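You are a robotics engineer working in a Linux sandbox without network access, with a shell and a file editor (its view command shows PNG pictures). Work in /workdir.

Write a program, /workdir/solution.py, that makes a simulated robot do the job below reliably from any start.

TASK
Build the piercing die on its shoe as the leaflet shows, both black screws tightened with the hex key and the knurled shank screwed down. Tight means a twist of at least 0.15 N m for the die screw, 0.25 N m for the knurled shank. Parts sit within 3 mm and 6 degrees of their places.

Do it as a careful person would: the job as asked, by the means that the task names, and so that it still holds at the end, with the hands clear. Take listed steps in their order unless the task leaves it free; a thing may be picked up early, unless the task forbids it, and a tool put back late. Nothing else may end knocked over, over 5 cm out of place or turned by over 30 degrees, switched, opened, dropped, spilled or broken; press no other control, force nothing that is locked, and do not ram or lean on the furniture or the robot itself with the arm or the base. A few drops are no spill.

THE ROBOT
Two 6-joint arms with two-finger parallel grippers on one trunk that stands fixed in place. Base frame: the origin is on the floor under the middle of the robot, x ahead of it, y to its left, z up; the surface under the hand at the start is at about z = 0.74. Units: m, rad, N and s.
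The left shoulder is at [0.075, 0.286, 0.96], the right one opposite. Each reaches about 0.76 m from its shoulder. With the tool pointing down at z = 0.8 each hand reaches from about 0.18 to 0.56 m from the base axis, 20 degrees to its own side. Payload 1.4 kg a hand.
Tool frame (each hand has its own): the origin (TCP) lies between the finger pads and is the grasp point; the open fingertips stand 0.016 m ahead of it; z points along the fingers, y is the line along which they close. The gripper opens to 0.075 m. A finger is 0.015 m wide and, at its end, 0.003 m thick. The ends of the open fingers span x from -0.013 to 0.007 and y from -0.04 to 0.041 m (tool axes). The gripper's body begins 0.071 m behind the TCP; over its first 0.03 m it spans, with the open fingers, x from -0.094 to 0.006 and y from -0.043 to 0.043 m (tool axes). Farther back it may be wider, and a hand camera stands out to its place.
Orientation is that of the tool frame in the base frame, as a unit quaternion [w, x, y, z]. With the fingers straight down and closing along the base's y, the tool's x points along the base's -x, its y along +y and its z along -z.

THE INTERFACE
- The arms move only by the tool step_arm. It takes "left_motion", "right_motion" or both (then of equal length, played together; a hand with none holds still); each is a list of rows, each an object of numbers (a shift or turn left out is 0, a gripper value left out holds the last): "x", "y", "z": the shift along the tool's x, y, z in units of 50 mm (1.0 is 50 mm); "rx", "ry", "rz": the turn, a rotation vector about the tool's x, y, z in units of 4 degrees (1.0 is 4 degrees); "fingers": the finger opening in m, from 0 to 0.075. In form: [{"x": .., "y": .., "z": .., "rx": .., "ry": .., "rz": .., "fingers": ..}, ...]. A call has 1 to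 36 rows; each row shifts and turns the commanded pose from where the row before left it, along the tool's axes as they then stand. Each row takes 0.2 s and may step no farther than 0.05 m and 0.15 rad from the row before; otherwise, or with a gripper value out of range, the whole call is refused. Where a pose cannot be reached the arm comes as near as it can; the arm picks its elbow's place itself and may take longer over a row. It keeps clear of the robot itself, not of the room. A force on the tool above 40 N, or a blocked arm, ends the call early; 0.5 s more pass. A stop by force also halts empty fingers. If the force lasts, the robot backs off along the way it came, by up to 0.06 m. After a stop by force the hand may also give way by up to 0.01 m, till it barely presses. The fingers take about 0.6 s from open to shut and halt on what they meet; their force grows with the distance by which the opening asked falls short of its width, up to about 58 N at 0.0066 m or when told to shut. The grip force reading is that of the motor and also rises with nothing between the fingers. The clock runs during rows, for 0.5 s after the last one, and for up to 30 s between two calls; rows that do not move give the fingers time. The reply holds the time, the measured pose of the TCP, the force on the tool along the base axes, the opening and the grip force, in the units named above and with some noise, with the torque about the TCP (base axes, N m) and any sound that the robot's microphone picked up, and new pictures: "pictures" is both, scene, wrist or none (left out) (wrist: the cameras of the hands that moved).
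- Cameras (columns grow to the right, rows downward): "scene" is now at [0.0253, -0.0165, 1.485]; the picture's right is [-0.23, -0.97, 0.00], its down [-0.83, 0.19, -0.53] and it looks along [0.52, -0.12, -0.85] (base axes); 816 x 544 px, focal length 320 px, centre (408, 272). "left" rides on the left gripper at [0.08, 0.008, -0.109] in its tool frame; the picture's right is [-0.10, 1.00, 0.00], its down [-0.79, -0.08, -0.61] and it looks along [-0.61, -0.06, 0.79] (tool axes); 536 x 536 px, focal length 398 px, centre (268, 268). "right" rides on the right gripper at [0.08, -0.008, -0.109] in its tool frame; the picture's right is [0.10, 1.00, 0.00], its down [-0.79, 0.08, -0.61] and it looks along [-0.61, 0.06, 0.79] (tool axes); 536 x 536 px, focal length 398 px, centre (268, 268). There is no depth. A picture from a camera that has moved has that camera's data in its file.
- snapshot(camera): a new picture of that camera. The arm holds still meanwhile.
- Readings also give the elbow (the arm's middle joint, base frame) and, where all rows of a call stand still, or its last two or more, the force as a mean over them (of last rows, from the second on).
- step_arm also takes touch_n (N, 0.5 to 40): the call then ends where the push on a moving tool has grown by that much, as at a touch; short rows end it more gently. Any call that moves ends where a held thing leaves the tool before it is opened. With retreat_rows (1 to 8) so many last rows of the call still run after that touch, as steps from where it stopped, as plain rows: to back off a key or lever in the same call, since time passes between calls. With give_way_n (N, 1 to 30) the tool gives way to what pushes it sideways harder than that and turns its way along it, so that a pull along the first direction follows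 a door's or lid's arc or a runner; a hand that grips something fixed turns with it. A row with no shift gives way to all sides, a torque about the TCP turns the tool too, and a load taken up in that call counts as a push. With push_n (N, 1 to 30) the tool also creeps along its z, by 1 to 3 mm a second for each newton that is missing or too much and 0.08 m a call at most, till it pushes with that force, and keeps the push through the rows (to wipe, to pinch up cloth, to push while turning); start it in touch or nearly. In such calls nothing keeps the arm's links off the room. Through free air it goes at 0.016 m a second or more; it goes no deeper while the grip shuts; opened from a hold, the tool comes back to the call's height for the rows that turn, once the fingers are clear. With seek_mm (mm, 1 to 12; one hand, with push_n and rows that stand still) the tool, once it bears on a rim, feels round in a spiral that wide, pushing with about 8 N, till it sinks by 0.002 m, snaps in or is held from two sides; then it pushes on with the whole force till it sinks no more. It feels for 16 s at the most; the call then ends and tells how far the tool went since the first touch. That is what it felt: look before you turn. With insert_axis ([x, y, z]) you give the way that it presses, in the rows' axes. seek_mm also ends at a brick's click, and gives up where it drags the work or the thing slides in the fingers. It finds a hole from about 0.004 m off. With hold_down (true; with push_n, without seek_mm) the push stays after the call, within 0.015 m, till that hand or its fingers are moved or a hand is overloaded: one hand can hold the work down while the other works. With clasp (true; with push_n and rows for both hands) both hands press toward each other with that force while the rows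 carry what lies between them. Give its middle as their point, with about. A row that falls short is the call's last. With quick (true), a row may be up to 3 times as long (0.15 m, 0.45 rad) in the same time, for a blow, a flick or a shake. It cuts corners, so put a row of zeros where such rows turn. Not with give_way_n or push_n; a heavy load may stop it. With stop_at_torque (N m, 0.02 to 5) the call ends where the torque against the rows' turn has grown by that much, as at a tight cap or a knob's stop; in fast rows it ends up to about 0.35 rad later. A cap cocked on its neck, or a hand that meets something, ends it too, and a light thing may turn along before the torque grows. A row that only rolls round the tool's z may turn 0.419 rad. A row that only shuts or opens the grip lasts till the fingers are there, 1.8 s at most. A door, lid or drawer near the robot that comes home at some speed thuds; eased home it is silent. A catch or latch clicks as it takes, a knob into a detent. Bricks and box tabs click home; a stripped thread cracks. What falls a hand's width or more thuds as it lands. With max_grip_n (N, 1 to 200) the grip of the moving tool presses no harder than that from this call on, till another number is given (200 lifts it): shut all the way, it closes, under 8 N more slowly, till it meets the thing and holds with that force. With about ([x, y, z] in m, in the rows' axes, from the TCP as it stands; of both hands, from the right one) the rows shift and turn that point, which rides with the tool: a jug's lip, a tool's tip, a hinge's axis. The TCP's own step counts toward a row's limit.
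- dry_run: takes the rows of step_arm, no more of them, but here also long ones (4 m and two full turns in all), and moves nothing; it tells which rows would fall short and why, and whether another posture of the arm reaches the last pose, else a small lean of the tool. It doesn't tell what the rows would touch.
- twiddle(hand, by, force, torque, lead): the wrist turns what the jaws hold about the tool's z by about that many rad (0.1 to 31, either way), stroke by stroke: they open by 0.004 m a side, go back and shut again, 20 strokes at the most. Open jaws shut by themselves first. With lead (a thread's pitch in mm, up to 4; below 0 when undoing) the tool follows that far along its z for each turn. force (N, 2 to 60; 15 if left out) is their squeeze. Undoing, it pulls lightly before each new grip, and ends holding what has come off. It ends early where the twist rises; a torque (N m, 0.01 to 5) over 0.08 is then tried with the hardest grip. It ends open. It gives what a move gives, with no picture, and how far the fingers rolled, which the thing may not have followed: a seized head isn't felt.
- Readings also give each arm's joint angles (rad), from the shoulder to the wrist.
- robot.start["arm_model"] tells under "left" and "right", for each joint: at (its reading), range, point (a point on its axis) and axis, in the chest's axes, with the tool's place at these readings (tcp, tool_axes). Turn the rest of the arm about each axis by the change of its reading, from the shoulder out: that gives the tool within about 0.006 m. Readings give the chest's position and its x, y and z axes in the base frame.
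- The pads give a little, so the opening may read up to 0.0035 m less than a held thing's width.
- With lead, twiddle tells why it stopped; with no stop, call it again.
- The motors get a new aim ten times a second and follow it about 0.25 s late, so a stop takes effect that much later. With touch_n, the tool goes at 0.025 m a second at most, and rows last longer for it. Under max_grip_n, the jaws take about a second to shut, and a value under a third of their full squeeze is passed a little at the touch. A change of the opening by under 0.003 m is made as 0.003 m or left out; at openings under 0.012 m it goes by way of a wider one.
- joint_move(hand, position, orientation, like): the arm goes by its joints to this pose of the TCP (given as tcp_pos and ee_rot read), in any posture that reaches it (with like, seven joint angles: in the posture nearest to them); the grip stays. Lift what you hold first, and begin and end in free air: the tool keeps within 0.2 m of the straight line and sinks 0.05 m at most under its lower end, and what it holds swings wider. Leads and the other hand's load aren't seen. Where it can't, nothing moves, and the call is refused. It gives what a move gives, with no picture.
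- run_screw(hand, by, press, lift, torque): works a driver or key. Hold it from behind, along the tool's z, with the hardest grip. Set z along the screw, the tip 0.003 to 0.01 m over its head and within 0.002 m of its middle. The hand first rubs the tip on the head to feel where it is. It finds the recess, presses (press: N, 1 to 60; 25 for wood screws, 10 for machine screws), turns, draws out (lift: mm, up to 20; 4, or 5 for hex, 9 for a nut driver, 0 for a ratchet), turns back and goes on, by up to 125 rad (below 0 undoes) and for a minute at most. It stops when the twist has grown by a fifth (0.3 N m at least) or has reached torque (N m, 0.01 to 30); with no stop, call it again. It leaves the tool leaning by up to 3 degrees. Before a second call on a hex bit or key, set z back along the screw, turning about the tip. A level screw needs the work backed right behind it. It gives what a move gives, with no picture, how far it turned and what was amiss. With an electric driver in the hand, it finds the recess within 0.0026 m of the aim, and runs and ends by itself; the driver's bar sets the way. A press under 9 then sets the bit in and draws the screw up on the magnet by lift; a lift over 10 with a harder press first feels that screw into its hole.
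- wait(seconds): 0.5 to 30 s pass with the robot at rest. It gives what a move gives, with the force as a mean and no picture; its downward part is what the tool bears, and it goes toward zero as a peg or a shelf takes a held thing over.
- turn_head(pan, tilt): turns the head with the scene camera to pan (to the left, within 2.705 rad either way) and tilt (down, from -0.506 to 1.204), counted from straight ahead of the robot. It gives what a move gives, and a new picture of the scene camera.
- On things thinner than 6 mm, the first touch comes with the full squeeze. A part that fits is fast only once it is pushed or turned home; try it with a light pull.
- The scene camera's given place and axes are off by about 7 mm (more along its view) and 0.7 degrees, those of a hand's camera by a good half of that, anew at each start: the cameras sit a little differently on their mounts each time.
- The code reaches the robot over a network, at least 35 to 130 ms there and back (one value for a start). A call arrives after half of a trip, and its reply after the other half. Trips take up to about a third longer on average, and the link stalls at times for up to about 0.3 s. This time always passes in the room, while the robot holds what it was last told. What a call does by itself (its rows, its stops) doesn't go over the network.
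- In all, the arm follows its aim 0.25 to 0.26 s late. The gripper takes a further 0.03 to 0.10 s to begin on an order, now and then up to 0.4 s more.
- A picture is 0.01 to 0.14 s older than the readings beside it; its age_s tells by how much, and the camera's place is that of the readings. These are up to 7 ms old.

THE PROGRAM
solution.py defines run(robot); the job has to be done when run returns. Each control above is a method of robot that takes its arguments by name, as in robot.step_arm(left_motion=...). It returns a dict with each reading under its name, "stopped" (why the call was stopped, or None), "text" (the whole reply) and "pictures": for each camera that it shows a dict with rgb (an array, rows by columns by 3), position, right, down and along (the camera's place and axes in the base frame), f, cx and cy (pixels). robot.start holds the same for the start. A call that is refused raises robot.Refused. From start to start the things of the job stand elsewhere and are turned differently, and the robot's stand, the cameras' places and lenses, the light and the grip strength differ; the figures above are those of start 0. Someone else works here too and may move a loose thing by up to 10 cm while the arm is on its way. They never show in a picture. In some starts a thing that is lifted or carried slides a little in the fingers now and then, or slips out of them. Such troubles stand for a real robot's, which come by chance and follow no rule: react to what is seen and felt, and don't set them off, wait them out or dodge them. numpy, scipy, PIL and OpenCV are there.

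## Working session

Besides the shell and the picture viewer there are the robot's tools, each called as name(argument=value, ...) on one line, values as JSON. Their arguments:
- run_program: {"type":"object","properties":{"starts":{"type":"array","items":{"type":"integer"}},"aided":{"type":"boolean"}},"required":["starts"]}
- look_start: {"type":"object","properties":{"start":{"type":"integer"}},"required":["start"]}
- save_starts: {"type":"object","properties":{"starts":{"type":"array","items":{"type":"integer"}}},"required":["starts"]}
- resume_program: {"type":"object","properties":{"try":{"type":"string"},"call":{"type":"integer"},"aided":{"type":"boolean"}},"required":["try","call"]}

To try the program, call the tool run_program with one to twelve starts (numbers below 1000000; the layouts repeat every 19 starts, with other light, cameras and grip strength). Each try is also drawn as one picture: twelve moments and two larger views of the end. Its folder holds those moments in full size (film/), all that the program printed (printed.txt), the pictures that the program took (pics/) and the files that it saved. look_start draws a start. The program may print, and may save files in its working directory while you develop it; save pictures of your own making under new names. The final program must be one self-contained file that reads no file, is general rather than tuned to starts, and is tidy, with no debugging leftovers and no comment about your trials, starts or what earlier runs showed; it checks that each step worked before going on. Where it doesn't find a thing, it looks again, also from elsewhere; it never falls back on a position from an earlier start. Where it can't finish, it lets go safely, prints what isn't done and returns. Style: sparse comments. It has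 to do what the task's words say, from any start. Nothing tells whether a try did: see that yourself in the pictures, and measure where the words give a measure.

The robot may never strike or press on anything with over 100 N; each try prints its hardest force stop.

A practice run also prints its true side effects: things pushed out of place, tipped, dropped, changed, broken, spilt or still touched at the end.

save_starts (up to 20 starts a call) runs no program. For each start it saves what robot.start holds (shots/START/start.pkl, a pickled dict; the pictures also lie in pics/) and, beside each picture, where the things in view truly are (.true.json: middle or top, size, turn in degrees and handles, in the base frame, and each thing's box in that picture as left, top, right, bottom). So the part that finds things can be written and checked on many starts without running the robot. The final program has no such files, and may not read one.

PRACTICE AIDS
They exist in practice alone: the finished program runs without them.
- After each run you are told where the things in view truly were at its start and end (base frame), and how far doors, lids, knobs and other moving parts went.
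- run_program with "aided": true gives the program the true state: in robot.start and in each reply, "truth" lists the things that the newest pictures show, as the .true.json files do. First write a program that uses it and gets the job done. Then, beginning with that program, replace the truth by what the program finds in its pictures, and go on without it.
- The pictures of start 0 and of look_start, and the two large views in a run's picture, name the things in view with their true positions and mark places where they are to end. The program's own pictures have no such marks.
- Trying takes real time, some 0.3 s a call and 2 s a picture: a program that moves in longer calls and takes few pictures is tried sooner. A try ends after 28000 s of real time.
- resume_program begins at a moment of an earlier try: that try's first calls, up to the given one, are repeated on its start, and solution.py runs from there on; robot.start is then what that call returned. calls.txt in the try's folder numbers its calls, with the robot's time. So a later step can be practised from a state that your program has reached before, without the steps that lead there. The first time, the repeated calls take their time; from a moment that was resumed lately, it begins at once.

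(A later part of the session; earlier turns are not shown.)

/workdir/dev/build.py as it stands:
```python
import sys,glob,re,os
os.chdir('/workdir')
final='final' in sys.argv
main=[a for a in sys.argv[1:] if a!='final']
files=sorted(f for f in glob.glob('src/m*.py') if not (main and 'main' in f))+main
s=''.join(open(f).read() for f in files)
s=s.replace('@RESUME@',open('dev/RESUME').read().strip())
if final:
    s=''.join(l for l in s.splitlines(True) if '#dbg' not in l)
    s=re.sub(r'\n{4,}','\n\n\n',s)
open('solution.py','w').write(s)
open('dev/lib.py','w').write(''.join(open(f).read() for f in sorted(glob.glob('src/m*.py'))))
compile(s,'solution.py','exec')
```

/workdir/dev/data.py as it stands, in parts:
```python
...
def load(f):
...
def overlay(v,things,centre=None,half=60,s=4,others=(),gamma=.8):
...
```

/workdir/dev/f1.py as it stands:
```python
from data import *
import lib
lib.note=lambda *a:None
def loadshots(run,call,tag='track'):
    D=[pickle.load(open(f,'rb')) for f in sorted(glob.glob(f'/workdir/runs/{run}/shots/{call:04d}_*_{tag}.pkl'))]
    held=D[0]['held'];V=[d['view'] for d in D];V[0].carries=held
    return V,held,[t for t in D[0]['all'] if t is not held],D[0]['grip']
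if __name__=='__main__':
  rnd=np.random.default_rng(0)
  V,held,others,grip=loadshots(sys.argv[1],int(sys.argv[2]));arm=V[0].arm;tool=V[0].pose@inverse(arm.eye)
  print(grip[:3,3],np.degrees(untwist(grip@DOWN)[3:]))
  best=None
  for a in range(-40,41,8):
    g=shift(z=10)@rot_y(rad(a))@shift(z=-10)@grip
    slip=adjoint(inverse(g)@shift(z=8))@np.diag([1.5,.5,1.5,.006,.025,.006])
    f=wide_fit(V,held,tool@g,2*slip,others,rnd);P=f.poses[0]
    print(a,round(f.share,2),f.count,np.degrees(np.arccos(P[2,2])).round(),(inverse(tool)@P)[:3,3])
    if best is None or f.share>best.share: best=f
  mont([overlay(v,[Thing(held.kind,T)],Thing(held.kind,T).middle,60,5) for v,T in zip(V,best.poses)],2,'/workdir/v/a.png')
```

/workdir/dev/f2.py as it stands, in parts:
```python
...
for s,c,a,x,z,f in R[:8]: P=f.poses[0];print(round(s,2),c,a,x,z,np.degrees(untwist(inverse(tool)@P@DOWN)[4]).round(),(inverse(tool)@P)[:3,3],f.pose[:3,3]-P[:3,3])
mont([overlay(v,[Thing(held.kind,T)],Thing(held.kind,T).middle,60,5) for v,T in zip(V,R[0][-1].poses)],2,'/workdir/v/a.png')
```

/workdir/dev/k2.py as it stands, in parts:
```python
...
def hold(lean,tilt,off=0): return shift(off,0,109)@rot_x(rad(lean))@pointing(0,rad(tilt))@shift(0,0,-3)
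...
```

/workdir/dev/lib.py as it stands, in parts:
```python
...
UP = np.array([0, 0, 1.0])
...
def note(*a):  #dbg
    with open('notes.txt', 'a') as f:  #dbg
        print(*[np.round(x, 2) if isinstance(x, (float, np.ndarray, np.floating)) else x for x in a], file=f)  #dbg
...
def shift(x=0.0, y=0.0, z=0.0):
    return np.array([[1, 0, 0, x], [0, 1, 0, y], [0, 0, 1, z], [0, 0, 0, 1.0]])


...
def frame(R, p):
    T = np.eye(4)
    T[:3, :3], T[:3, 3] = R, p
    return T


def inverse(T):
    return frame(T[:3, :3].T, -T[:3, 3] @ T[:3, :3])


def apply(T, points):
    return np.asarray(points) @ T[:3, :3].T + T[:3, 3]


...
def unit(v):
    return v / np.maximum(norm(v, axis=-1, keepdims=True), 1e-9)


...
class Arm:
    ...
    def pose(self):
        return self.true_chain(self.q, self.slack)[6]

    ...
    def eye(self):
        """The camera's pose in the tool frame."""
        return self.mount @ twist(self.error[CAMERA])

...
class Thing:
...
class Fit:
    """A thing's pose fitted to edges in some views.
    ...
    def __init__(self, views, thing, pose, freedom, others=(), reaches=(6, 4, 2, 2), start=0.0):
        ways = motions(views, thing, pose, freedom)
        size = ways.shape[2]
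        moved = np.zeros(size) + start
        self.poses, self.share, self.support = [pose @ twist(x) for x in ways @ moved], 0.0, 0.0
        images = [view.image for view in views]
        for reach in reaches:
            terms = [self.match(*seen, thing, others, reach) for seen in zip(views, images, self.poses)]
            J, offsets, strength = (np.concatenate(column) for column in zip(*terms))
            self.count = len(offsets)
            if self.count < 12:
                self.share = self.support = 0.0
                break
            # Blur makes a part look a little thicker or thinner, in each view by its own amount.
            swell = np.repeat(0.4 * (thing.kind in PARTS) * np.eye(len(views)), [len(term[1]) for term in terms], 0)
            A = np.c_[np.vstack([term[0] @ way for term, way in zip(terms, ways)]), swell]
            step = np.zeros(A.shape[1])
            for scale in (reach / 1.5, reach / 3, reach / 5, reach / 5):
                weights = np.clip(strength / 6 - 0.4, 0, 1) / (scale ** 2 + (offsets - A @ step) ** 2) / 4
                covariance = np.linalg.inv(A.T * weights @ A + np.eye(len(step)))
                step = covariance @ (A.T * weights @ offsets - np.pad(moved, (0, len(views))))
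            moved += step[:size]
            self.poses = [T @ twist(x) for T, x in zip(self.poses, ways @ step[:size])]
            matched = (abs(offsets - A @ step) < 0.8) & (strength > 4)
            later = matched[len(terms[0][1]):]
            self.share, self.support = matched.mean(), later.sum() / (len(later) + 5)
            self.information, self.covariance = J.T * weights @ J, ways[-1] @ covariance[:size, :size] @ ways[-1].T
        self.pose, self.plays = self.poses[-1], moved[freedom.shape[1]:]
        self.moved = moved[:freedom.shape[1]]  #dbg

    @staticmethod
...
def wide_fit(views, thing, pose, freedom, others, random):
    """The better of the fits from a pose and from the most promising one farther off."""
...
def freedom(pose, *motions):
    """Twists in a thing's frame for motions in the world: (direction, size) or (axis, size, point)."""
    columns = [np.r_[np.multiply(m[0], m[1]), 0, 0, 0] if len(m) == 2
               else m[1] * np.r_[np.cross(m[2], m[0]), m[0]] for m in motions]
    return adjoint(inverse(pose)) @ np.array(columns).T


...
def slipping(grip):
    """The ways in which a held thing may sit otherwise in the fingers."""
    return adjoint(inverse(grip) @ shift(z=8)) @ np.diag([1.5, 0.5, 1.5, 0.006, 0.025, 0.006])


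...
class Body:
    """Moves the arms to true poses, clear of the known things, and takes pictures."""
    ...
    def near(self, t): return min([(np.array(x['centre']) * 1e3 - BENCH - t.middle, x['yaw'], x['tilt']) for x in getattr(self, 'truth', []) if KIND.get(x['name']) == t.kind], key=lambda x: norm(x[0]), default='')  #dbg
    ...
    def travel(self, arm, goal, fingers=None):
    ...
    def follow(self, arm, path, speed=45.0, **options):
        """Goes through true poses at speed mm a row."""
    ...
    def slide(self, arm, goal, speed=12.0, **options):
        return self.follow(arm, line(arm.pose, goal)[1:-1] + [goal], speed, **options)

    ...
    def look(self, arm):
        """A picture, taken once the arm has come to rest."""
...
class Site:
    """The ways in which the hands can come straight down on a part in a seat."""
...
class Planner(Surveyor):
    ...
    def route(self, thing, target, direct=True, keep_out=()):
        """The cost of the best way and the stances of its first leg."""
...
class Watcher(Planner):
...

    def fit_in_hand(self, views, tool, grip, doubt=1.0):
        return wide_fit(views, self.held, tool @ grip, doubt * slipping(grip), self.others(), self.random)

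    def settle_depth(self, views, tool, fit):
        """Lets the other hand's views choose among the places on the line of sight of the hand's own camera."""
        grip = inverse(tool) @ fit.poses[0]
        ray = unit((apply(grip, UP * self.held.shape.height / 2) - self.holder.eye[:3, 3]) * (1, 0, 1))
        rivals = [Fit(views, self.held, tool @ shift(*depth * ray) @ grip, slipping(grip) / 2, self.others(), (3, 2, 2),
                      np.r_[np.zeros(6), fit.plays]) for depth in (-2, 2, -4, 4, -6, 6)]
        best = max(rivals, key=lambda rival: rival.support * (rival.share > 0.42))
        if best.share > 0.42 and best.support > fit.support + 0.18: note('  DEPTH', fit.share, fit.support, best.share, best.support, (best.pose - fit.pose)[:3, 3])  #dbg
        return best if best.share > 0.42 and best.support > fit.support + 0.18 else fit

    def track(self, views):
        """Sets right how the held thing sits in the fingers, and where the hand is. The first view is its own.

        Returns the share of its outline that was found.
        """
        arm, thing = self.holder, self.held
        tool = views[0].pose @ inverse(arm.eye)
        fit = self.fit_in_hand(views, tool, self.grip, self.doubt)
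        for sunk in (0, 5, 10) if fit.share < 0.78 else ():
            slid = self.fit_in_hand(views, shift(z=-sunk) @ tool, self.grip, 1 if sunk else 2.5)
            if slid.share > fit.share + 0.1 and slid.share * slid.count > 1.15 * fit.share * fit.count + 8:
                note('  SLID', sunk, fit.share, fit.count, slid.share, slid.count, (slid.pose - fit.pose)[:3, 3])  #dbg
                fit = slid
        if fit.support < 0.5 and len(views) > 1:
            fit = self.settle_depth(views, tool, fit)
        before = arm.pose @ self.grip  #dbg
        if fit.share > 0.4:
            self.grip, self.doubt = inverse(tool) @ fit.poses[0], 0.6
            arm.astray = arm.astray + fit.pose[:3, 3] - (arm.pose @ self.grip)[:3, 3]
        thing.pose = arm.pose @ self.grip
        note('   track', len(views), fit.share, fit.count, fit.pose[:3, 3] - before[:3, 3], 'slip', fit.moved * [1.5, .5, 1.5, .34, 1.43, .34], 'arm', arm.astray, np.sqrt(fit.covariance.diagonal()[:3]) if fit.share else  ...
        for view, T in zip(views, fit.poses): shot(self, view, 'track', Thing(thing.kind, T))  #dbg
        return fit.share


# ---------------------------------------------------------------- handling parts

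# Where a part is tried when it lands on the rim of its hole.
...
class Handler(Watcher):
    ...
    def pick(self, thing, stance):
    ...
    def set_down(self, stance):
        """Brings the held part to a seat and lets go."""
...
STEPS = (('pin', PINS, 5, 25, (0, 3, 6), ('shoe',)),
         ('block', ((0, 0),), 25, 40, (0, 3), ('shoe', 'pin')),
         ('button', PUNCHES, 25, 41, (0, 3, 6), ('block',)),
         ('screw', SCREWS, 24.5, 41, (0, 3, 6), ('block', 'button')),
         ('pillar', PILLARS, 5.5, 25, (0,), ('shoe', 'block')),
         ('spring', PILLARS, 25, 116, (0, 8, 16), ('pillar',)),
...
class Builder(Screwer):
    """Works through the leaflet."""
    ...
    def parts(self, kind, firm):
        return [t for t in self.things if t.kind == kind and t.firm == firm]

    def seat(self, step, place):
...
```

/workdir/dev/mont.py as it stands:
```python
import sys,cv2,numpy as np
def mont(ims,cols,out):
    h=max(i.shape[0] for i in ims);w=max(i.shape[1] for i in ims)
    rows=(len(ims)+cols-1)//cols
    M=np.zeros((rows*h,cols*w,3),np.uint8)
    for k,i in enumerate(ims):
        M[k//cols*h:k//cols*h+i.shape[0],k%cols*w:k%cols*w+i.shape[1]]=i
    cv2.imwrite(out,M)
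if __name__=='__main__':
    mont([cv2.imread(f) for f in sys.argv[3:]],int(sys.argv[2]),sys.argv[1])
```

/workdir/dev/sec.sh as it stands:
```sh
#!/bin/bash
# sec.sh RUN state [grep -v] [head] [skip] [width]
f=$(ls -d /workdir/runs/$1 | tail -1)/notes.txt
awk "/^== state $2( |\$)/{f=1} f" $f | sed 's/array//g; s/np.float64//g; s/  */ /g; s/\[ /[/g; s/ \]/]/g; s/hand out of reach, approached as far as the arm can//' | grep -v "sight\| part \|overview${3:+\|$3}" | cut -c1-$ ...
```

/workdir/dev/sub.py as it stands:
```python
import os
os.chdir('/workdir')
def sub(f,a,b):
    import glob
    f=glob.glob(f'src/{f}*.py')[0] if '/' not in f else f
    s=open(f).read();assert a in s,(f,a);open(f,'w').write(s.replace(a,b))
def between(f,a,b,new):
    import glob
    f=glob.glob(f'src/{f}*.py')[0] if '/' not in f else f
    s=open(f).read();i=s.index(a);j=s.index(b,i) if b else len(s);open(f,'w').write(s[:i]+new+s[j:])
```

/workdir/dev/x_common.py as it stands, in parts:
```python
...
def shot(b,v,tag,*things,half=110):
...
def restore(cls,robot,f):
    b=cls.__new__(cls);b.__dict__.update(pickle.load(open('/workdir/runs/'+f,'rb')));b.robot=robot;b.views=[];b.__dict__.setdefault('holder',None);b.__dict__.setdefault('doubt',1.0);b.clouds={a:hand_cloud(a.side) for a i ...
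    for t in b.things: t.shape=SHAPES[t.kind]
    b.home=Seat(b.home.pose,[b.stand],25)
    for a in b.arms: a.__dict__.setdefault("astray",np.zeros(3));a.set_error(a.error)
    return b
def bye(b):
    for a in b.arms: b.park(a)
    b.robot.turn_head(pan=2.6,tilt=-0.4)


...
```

```bash
cd /workdir && for d in runs/060_*; do echo $d; grep -h -B1 "TROUBLE the key" $d/notes.txt | grep held | sed 's/array//g; s/np.float64//g; s/  */ /g' | cut -c1-60; done; dev/sec.sh 060_start56 374 'wide \|settle\|host' 45 1 190
```

```text
runs/060_start24
runs/060_start32
 held [-7.72 -0.18 9.56] 2.81 
runs/060_start38
 held [-3.52 -0.03 9.91] 0.88 
 held [-4.83 -0.2 10.43] 6.76 
 held [ 3.82 -0.16 9.13] 2.02 
runs/060_start44
runs/060_start49
 held [ 2.49 -0.28 9.31] 12.2 
runs/060_start53
 held [ 2.73 -0.41 9.1 ] 9.42 
runs/060_start54
runs/060_start56
 held [ 2.68 -0.12 4.34] 13.85 
 held [ 2.52 -0.15 0.11] 12.86 
== state 374 fit a screw
screw plan left 3.15 2.38 tilt 180 [-4. -14. 14.5] drop 0 [378. 64.8 6.13] to [370.13 -0.13 3.86]
 spot screw q 1.59 0.74 share 0.37 46 [-1.91 0.59 0.] [-0.35 -0.33 -0.08 0.63]
TROUBLE the screw lies otherwise than it seemed
screw plan left 10.69 0.59 tilt -96 [13.51 0. 1.56] drop 0 [376.1 65.4 6.13] to [370.13 20.13 3.86]
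 spot screw q 1.9 0.94 share 0.6 65 [1. 0.09 0.] [0.6 -0.22 -0.15 0.75]
TROUBLE the screw lies otherwise than it seemed
screw plan left 3.2 2.37 tilt 180 [-4. -14. 14.5] drop 0 [378. 65.16 6.05] to [370.13 -0.13 3.86]
 spot screw q 1.57 0.69 share 0.45 42 [-1.19 1.45 0.] [-0.3 -0.12 -0.1 0.15]
TROUBLE the screw lies otherwise than it seemed
screw plan left 13.07 0.4 tilt -80 [14.48 0. 5.49] drop 0 [376.37 66.44 6.] to [370.13 20.13 3.86]
 spot screw q 1.89 0.71 share 0.63 46 [0.86 -1. 0.] [-0.13 -0.34 -0.15 1.43]
TROUBLE the screw lies otherwise than it seemed
screw plan left 3.1 2.37 tilt 180 [-4. -14. 14.5] drop 0 [377.05 64.92 5.93] to [370.13 -0.13 3.86]
 spot screw q 1.9 0.65 share 0.67 45 [0. 1. 0.] [0.11 -0.11 -0.12 -0.36]
 aside [4. 4. 4. 4.]
 miss [-0.42 -0.05 -1.22]
 grip 28.7 29.0 [1.21 -5.38 -0.69 0.51 0.19 0.16]
 skew -0.2 [0.26 0.44 0.72 0.81]
TROUBLE the screw sits askew in the fingers
 lay down [270.37 -27.52 19.56] 0.3
 track 1 0.68 56 [0.34 -0.11 -0.53] slip [-0.14 0.28 0.51 -0.14 -0.49 0.14] arm [-0. -0. 0.] [0.68 1.11 0.12]
 miss [-0.48 -0.24 -0.83]
 down 1.26 -1 [0.29 0.24] F [0.2 -0.6 3.] 1.2
screw plan left 0.5 0.5 tilt -96 [10.78 0. 23.86] drop 0 [270.72 -21.04 6.13] to [370.13 20.13 3.86]
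 spot screw q 1.95 1.0 share 0.7 83 [1.5 1.5 0.] [-0.52 -0.2 -0.07 -0.22]
 miss [0.03 -0.22 -0.66]
 grip 11.5 13.0 [0.71 0.03 -0.4 -0.02 0.24 -0.11]
 track 1 0.72 40 [-0.34 -0.48 -1.42] slip [0.19 -0.09 0.92 -0. 1.34 0.05] arm [0. -0. 0.] [1.01 0.16 0.49]
 miss [0.01 0.04 -0.11]
 down 0.58 -1 [-0.38 -0.97] F [0.1 -0.2 2.4] 0.7
screw plan left 0.9 1.82 tilt 48 [-7.17 0. 34.98] drop 0 [360. 10. 6.13] to [478.34 -130.82 24.5]
 spot screw q 1.48 1.0 share 0.61 64 [-1.5 0.5 0.] [0.43 0.21 -0.17 -0.62]
 miss [-0.18 -0.01 -2.08]
 grip 11.5 13.0 [2.61 -0.08 -0.9 0.18 0.28 0.23]
 vantages 100 [(299, -126, 13)] barred 0
 track 2 0.68 73 [-0.86 -1.18 -2.37] slip [2.77 0.06 1.58 -0.03 -1.04 0.02] arm [-0.73 -1.36 0.68] [0.46 0.33 0.29]
 miss [0.26 -1.17 0.31]
 down 1.45 -1 [1.11 0.78] F [-0.9 -0.9 4.6] 1.0
 inspect screw 0.71 90 [0.05 0.05 0.39] 0.01 [0.71, 0.33, 0.27, 0.4, 0.27] (([-2.34, -2.18, 0.]), 167.0, 0)
== state 464 tighten the screws
key plan 12.58 right tilt 40.0 6 [126, 126]
 miss [0.24 0.26 -0.96]
 grip 17.1 18 [-1.1 -0.64 -0.47 0.08 0.21 0.06]
== state 478 
```

```bash
cd /workdir && sed -n 1033,1075p runs/060_start24/calls.txt | tr '\n' ';' ; ls runs/060_start24/pics | wc -l; ls runs/060_start24/shots | grep png | awk -F_ '$1>1030 && $1<1200' | tr '\n' ' '; cd dev; cat > w.py <<'EOF'
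# whole pictures of shots
from data import *
import sys
run,lo,hi=sys.argv[1],int(sys.argv[2]),int(sys.argv[3]);ims=[]
for f in sorted(glob.glob(f'/workdir/runs/{run}/shots/*.pkl')):
    c=int(f.split('/')[-1][:4])
    if lo<=c<=hi:
        d=pickle.load(open(f,'rb'));im=overlay(d['view'],d['things'],None,s=1);cv2.putText(im,f.split('/')[-1][:-4]+' '+d['view'].arm.name,(3,14),0,.5,(255,255,255),1,cv2.LINE_AA);ims.append(im)
mont(ims[:9],3,'/workdir/v/a.png');print(len(ims))
EOF
python w.py 060_start24 1035 1075
```

```text
1033 1364.7 s step_arm;1034 1369.5 s step_arm;1035 1370.3 s step_arm;1036 1370.3 s snapshot;1037 1371.8 s step_arm;1038 1373.6 s step_arm;1039 1374.5 s step_arm;1040 1375.3 s step_arm;1041 1376.1 s step_arm;1042 1377.0 s step_arm;1043 1379.4 s step_arm;1044 1382.7 s step_arm;1045 1383.5 s joint_move;1046 1384.8 s step_arm;1047 1384.8 s snapshot;1048 1388.5 s step_arm;1049 1389.2 s step_arm;1050 1389.3 s snapshot;1051 1391.1 s step_arm;1052 1394.7 s step_arm;1053 1398.3 s step_arm;1054 1399.1 s joint_move;1055 1400.2 s step_arm;1056 1400.2 s snapshot;1057 1405.3 s step_arm;1058 1406.1 s joint_move;1059 1406.9 s step_arm;1060 1407.0 s snapshot;1061 1408.8 s step_arm;1062 1409.5 s step_arm;1063 1410.3 s step_arm;1064 1411.1 s step_arm;1065 1411.8 s step_arm;1066 1412.6 s step_arm;1067 1413.5 s step_arm;1068 1414.5 s step_arm;1069 1415.5 s step_arm;1070 1416.4 s step_arm;1071 1417.3 s step_arm;1072 1418.0 s step_arm;1073 1419.0 s step_arm;1074 1420.8 s step_arm;1075 1421.5 s step_arm;588
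1032_134_spot.png 1036_135_spot.png 1050_136_track.png 1050_137_track.png 1060_138_track.png 1060_139_track.png 1078_140_seat.png 1078_141_seat.png 1094_142_seat.png 1094_143_seat.png 1094_144_seat.png 1094_145_seat.png 1133_146_spot.png 1137_147_spot.png 1154_148_track.png 1154_149_track.png 1154_150_track.png 1169_151_track.png 1169_152_track.png 1169_153_track.png 1184_154_track.png 1184_155_track.png 1184_156_track.png 1193_157_track.png 1193_158_track.png 1193_159_track.png 5
```

View /workdir/v/a.png

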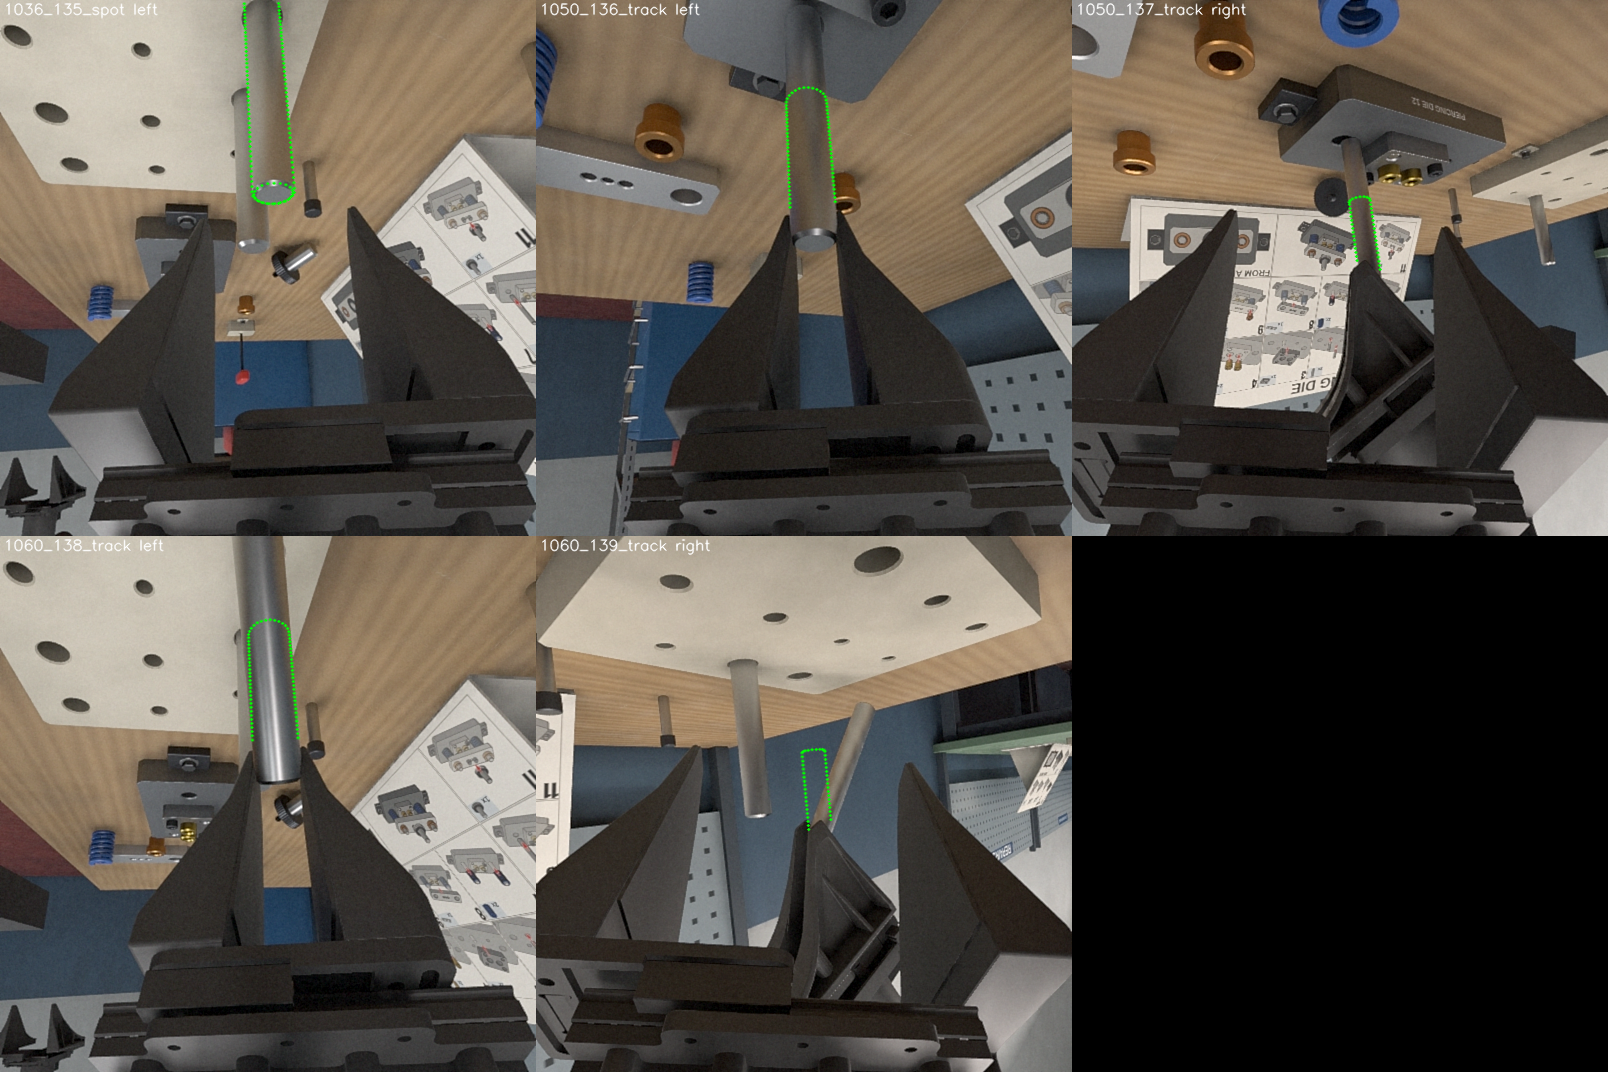

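```bash
cd /workdir/dev; cat > f5.py <<'EOF'
from f1 import *
import re
ims=[];N=Counter()
net=lambda f:(f.share-.45)*f.count
for d in sorted(sum((glob.glob('/workdir/runs/'+p) for p in sys.argv[1].split(',')),[])):
    run=d.split('/')[-1]
    calls=sorted({int(f.split('/')[-1][:4]) for f in glob.glob(d+'/shots/*_track.pkl')})
    for c in calls:
        D=pickle.load(open(sorted(glob.glob(f'{d}/shots/{c:04d}_*_track.pkl'))[0],'rb'))
        if D['held'].kind in('key','block','plate'): continue
        V,held,others,grip=loadshots(run,c);arm=V[0].arm;tool=V[0].pose@inverse(arm.eye)
        if (tool@grip)[2,2]<.8: continue
        for v in V[1:]: v.carries=None
        def fit(s): g=grip@shift(z=-s);return Fit(V,held,tool@g,.5*slipping(g),others,(3,2,2))
        f0=fit(0);N[held.kind]+=1
        above=held.shape.height-apply(inverse(grip),(0,0,12))[2]
        R=[(fit(s),s) for s in np.arange(4,min(above,60),4)]
        if not R: continue
        f,s=max(R,key=lambda r:net(r[0]))
        if net(f)>1.15*net(f0)+5:
            print(run,c,held.kind,len(V),f'{f0.share:.2f} {f0.count} -> {f.share:.2f} {f.count} net {net(f0):.0f} -> {net(f):.0f}',s,round(above),flush=True)
            ims+=[overlay(V[-1],[Thing(held.kind,F.poses[-2])],f.poses[-2][:3,3],45,4,others+list(V[-1].screens)) for F in (f0,f)]
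print(N)
mont(ims[:16],4,sys.argv[2])
EOF
export OMP_NUM_THREADS=1 OPENBLAS_NUM_THREADS=1; (timeout 550 python f5.py '060*,055*,056*' /workdir/v/a.png > /tmp/a.txt 2>&1 &) ; timeout 540 python f5.py '05[3479]*' /workdir/v/b.png > /tmp/b.txt 2>&1; sleep 3; cat /tmp/a.txt /tmp/b.txt
```

```text
060_start24 1050 pillar 2 0.83 111 -> 0.86 187 net 42 -> 77 48.0 55
060_start24 1060 pillar 2 0.43 115 -> 0.51 189 net -3 -> 12 44.0 55
060_start24 1525 bush 2 0.53 152 -> 0.58 156 net 12 -> 20 4.0 5
060_start49 1376 spring 2 0.61 96 -> 0.72 101 net 16 -> 28 4.0 22
Counter({'button': 32, 'pillar': 20, 'pin': 18, 'spring': 16, 'bush': 15, 'screw': 14, 'punch': 14, 'shank': 14})
053_start11 1804 bush 3 0.61 104 -> 0.73 108 net 16 -> 30 4.0 5
053_start11 1959 shank 3 0.49 337 -> 0.57 350 net 12 -> 42 4.0 19
059_start22 940 pillar 2 0.83 111 -> 0.91 138 net 42 -> 64 16.0 53
059_start22 990 pillar 2 0.61 114 -> 0.65 130 net 18 -> 26 8.0 51
059_start31 1320 pillar 2 0.68 170 -> 0.75 186 net 39 -> 55 12.0 26
Counter({'button': 81, 'pin': 61, 'screw': 51, 'bush': 50, 'pillar': 48, 'spring': 36, 'punch': 32, 'shank': 32})
```

View /workdir/v/a.png

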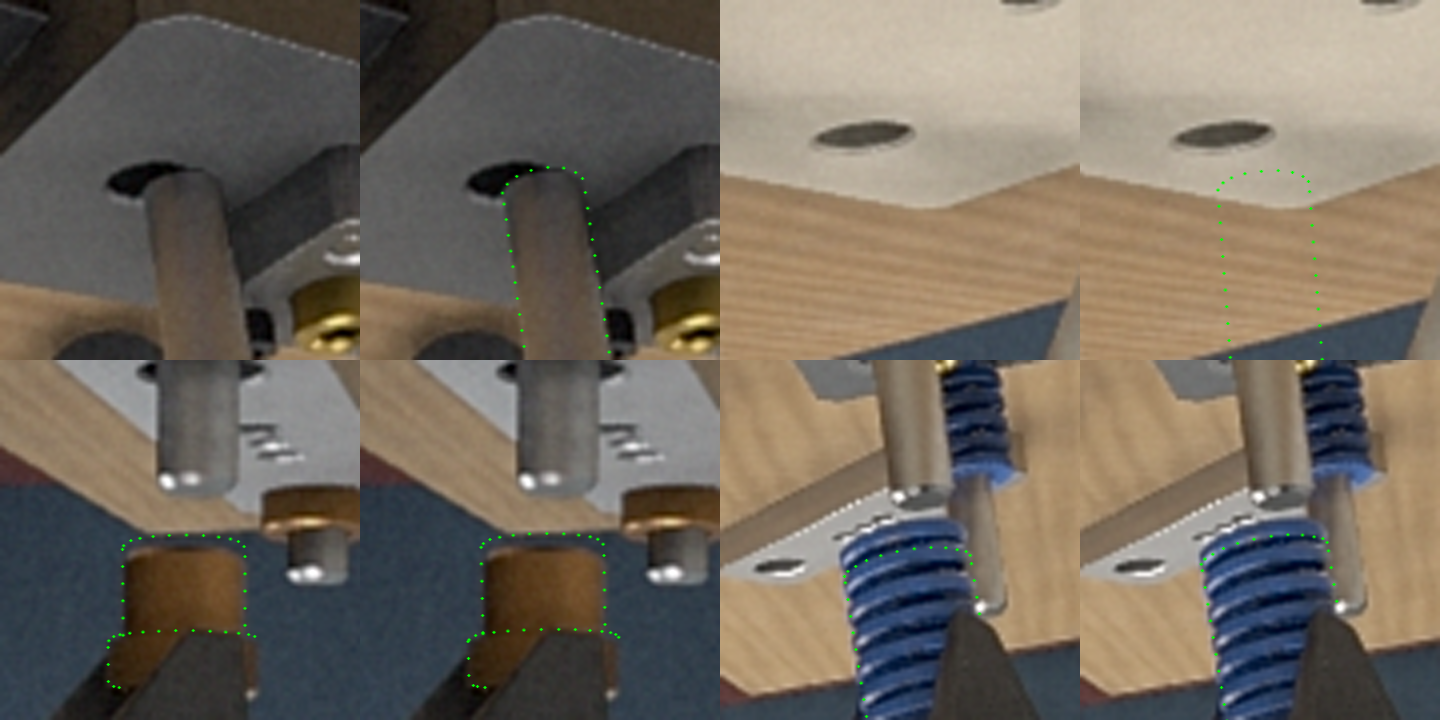

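```bash
cd /workdir/dev; python w.py 060_start24 1137 1170
```

```text
7
```

View /workdir/v/a.png

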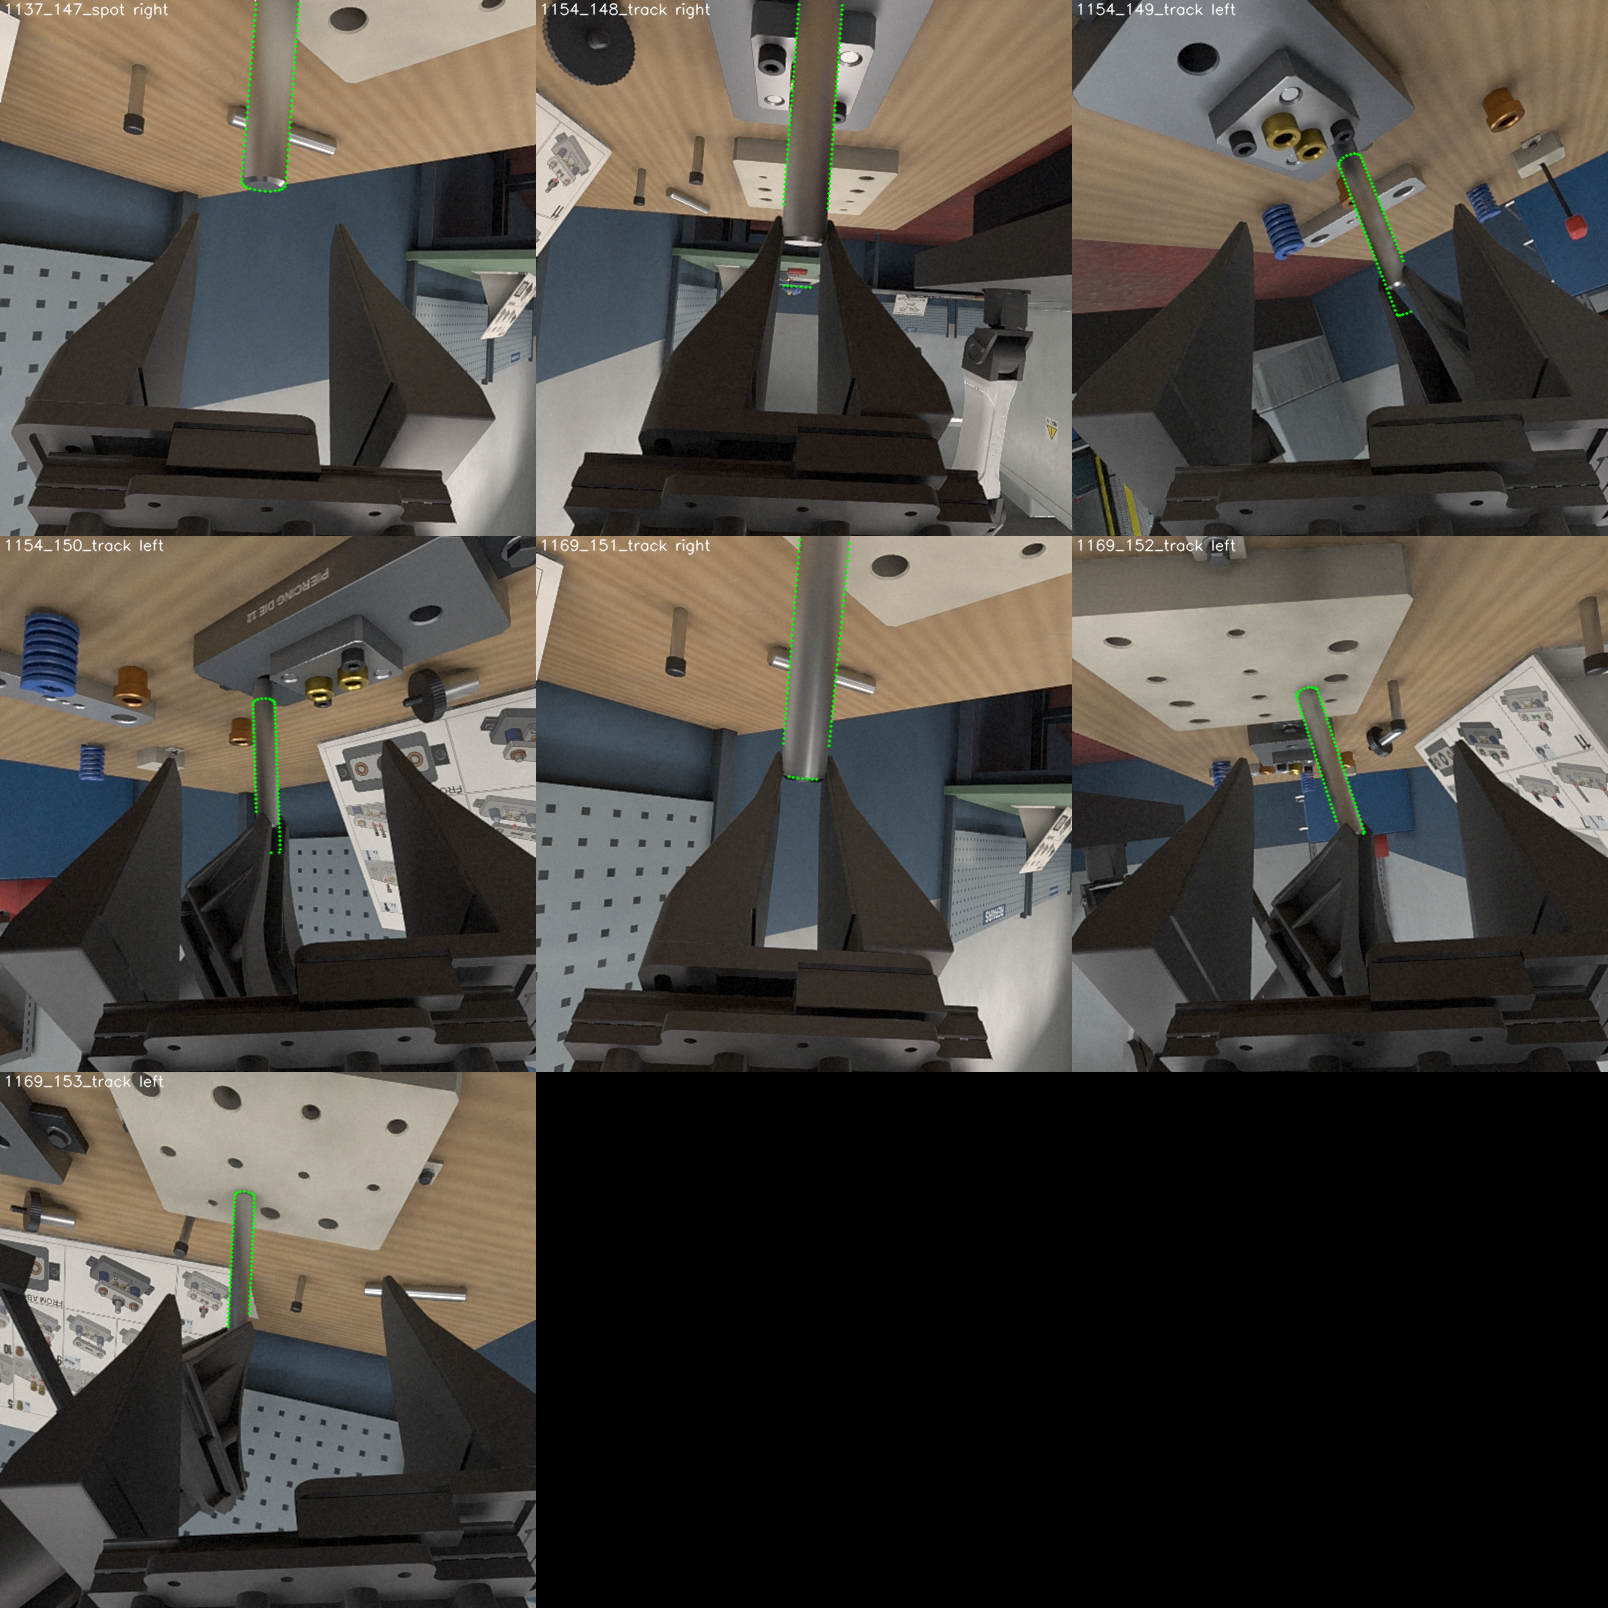

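```bash
cd /workdir && PYTHONPATH=dev python - <<'EOF'
from sub import *
between('m8_', "    def fit_in_hand(", "# ---------------------------------------------------------------- handling parts", '''    def fit_in_hand(self, views, tool, grip, doubt=1.0):
        return wide_fit(views, self.held, tool @ grip, doubt * slipping(grip), self.others(), self.random)

    def fits_along(self, views, tool, fit, direction, distances):
        """Fits of the held thing from places along a line in the tool's frame."""
        grip, start = inverse(tool) @ fit.poses[0], np.r_[np.zeros(6), fit.plays]
        return [Fit(views, self.held, tool @ shift(*distance * direction) @ grip, slipping(grip) / 2, self.others(), (3, 2, 2), start)
                for distance in distances]

    def track(self, views):
        """Sets right how the held thing sits in the fingers, and where the hand is. The first view is its own.

        Returns the share of its outline that was found.
        """
        arm, thing = self.holder, self.held
        tool = views[0].pose @ inverse(arm.eye)
        fit = self.fit_in_hand(views, tool, self.grip, self.doubt)
        for sunk in (0, 5, 10) if fit.share < 0.78 else ():
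            slid = self.fit_in_hand(views, shift(z=-sunk) @ tool, self.grip, 1 if sunk else 2.5)
            if slid.share > fit.share + 0.1 and slid.share * slid.count > 1.15 * fit.share * fit.count + 8:
                note('  SLID', sunk, fit.share, fit.count, slid.share, slid.count, (slid.pose - fit.pose)[:3, 3])  #dbg
                fit = slid
        if thing.kind == 'pillar' and fit.pose[2, 2] > 0.8:  # its sides look the same when it has sunk
            slid = max(self.fits_along(views, tool, fit, -self.grip[:3, 2], range(4, 64, 4)), key=lambda fit: fit.surplus)
            note('   axial', fit.surplus, slid.surplus, (slid.pose - fit.pose)[:3, 3])  #dbg
            fit = slid if slid.surplus > 1.1 * fit.surplus + 5 else fit
        if fit.support < 0.5 and len(views) > 1:  # the hand's own camera barely sees depth
            ray = unit((apply(self.grip, UP * thing.shape.height / 2) - arm.eye[:3, 3]) * (1, 0, 1))
            rivals = self.fits_along(views, tool, fit, ray, (-2, 2, -4, 4, -6, 6))
            was = fit  #dbg
            fit = max((f for f in rivals if f.share > 0.42 and f.support > fit.support + 0.18), key=lambda f: f.support, default=fit)
            if fit is not was: note('  DEPTH', was.share, was.support, fit.share, fit.support, (fit.pose - was.pose)[:3, 3])  #dbg
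        before = arm.pose @ self.grip  #dbg
        if fit.share > 0.4:
            self.grip, self.doubt = inverse(tool) @ fit.poses[0], 0.6
            arm.astray = arm.astray + fit.pose[:3, 3] - (arm.pose @ self.grip)[:3, 3]
        thing.pose = arm.pose @ self.grip
        note('   track', len(views), fit.share, fit.count, fit.pose[:3, 3] - before[:3, 3], 'arm', arm.astray, np.sqrt(fit.covariance.diagonal()[:3]) if fit.share else '')  #dbg
        for view, T in zip(views, fit.poses): shot(self, view, 'track', Thing(thing.kind, T))  #dbg
        return fit.share


''')
sub('m4_', '''        self.pose, self.plays = self.poses[-1], moved[freedom.shape[1]:]
''', '''        self.pose, self.plays = self.poses[-1], moved[freedom.shape[1]:]
        self.surplus = (self.share - 0.45) * self.count
''')
EOF
cat > dev/x_g.py <<'EOF'

def run(robot):
    b=restore(Builder,robot,'060_start24/state1032.pkl')
    step=STEPS[4];seat=b.seat(step,step[1][0])
    site=Site(b,Thing('pillar',seat.pose),seat,(0,),b.things)
    def lift(arm,goal,speed=12.0,**o):
        if speed==8 and b.held:
            F=[];z0=arm.pose[2,3];n=int((goal[2,3]-z0)/8)+1
            for k in range(n):
                b.follow(arm,[shift(z=(z0-goal[2,3])*(1-(k+1)/n))@goal],8);F.append((round(arm.pose[2,3]-z0),*arm.force.round().astype(int).tolist(),round(arm.width,1)))
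            note('LIFT',F,b.near(Thing('pillar',arm.pose@b.grip)));return False
        return Body.slide(b,arm,goal,speed,**o)
    for trial in range(8):
        ways=sorted([(*b.route(t,site),t) for t in b.parts('pillar',False)],key=lambda w:w[0])
        _,source,target,thing=ways[trial%2]
        if trial==2: b.slide=lift
        note('TRIAL',trial,source.arm.name,source.hold.pose[:3,3])
        try:
            b.origin=source;b.pick(thing,source);arm=source.arm
            b.track([b.look(arm)]);note(' after lift',b.near(Thing('pillar',arm.pose@inverse(source.hold.pose))))
            b.travel(arm,shift(z=30+target.rise)@target.part@inverse(b.grip))
            b.track([b.look(arm)]);note(' after travel',b.near(Thing('pillar',arm.pose@inverse(source.hold.pose))))
            b.set_down(source)
        except (Trouble,Lost) as e:
            note('FAIL',e);break
    bye(b)
EOF
python dev/build.py dev/x_common.py dev/x_g.py; cd dev; cat > f6.py <<'EOF'
from f1 import *
lib.note=lambda *a:print(*[np.round(x,2) if isinstance(x,(float,np.ndarray)) else x for x in a]) if 'wide' not in a[0] else None
lib.shot=lambda *a:None
for run,c in (('060_start24',1050),('060_start24',1154),('060_start24',1235),('060_start54',340),('059_start22',940),('059_start31',1320)):
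  for n in (9,1):
    V,held,others,grip=loadshots(run,c);b=Builder.__new__(Builder);b.holder=V[0].arm;b.held=held;b.grip=grip;b.doubt=1;b.things=others;b.random=np.random.default_rng(0)
    for v in V[1:]: v.carries=None
    print(run,c,n);t0=time.time();b.track(V[:n])
EOF
python f6.py
```

```text
060_start24 1050 9
   axial 42.15 78.95 [  0.48  -1.07 -45.34]
   track 2 0.87 189 [  0.53  -1.05 -46.88] arm [0.38 0.19 1.04] [0.32 0.34 0.4 ]
060_start24 1050 1
   axial 27.05 48.8 [  0.44  -0.79 -47.37]
   track 1 0.87 116 [  0.3   -0.43 -48.33] arm [0.36 0.39 1.41] [0.72 0.35 0.62]
060_start24 1154 9
   axial 82.2 91.75 [ -0.07  -0.42 -11.14]
   track 3 0.79 244 [ 0.03 -0.07 -0.05] arm [ 0.38 -2.06  0.03] [0.46 0.24 0.33]
060_start24 1154 1
   axial 40.7 38.5 [ 0.01 -0.41 -4.68]
   track 1 0.88 94 [-0.2  -1.31 -1.9 ] arm [ 0.09 -2.16  0.14] [2.01 0.36 0.45]
060_start24 1235 9
   axial 54.85 45.9 [ 0.1   0.07 -0.56]
   track 3 0.74 187 [ 0.11 -0.04  0.01] arm [-0.52  0.2  -0.88] [0.43 0.39 0.4 ]
060_start24 1235 1
   axial 34.55 24.15 [ 0.17 -0.16 -3.71]
   track 1 0.88 81 [ 1.15 -1.3   1.93] arm [ 0.01 -0.5   1.18] [2.52 2.   2.04]
060_start54 340 9
  DEPTH 0.57 0.39 0.65 0.62 [0.23 1.58 3.46]
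   track 2 0.65 92 [0.3  1.77 4.07] arm [-0.57 -0.77 -0.24] [0.37 0.31 0.45]
060_start54 340 1
   track 1 0.51 84 [0.08 0.01 0.38] arm [-0.65 -0.73 -0.28] [0.52 0.34 0.85]
059_start22 940 9
   axial 41.6 56.35 [ -0.26   0.54 -13.27]
   track 2 0.86 137 [ -0.24   0.55 -14.8 ] arm [-0.17 -0.82  0.57] [0.34 0.33 0.41]
059_start22 940 1
   axial 25.95 38.3 [  0.42  -0.73 -16.11]
   track 1 0.9 86 [  0.3   -0.42 -16.49] arm [-0.25 -0.58  0.86] [0.54 0.34 0.49]
059_start31 1320 9
   axial 39.5 56.85 [ -0.18  -0.05 -12.25]
   track 2 0.75 187 [ -0.16  -0.07 -12.43] arm [-0.87 -0.19 -0.37] [0.31 0.33 0.33]
059_start31 1320 1
   axial 21.55 35.75 [-1.64  1.01 -7.69]
   track 1 0.79 105 [-2.72  1.75 -7.7 ] arm [-0.89 -0.11 -0.3 ] [0.49 0.34 0.53]
```

```bash
cd /workdir && PYTHONPATH=dev python - <<'EOF'
from sub import *
sub('m8_', "slid.surplus > 1.1 * fit.surplus + 5", "slid.surplus > fit.surplus + 5")
EOF
python dev/build.py dev/x_common.py dev/x_g.py
```

```text
(no output)
```

resume_program(try="060_start24", call=1032, aided=true)

```text
start 24: the program ran to its end; ended at 1841 s after 384 calls; force stops 0; side effects: none; picture: runs/061_start24/film.png
truly, at the start (base frame, m): guide pillar middle [0.443, 0.22, 0.801], turned -90.0 degrees; dowel pin middle [0.268, -0.089, 0.757], turned 175.0 degrees; die button middle [0.256, 0.218, 0.752], turned 31.0 degrees; die spring middle [0.432, -0.527, 0.765], turned -177.0 degrees; guide bush middle [0.504, -0.3, 0.753], turned -120.0 degrees; punch middle [0.506, 0.082, 0.764], turned -141.0 degrees; guide pillar middle [0.443, 0.17, 0.801], turned -90.0 degrees; dowel pin middle [0.328, -0.005, 0.757], turned -52.0 degrees; die button middle [0.292, -0.011, 0.752], turned 174.0 degrees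; die spring middle [0.284, -0.247, 0.765], turned -157.0 degrees; guide bush middle [0.357, -0.277, 0.753], turned -104.0 degrees; punch middle [0.605, 0.206, 0.764], turned 135.0 degrees; die block middle [0.488, -0.389, 0.748], turned 161.0 degrees; punch plate middle [0.327, -0.341, 0.749], turned -3.0 degrees; die screw middle [0.511, 0.158, 0.745], turned -147.0 degrees; die screw middle [0.52, 0.02, 0.745], turned -23.0 degrees
truly, at the end (base frame, m): guide pillar middle [0.443, 0.22, 0.801], turned -85.0 degrees; guide pillar middle [0.443, 0.17, 0.801], turned -89.0 degrees; punch middle [0.605, 0.206, 0.764], turned 135.0 degrees
```

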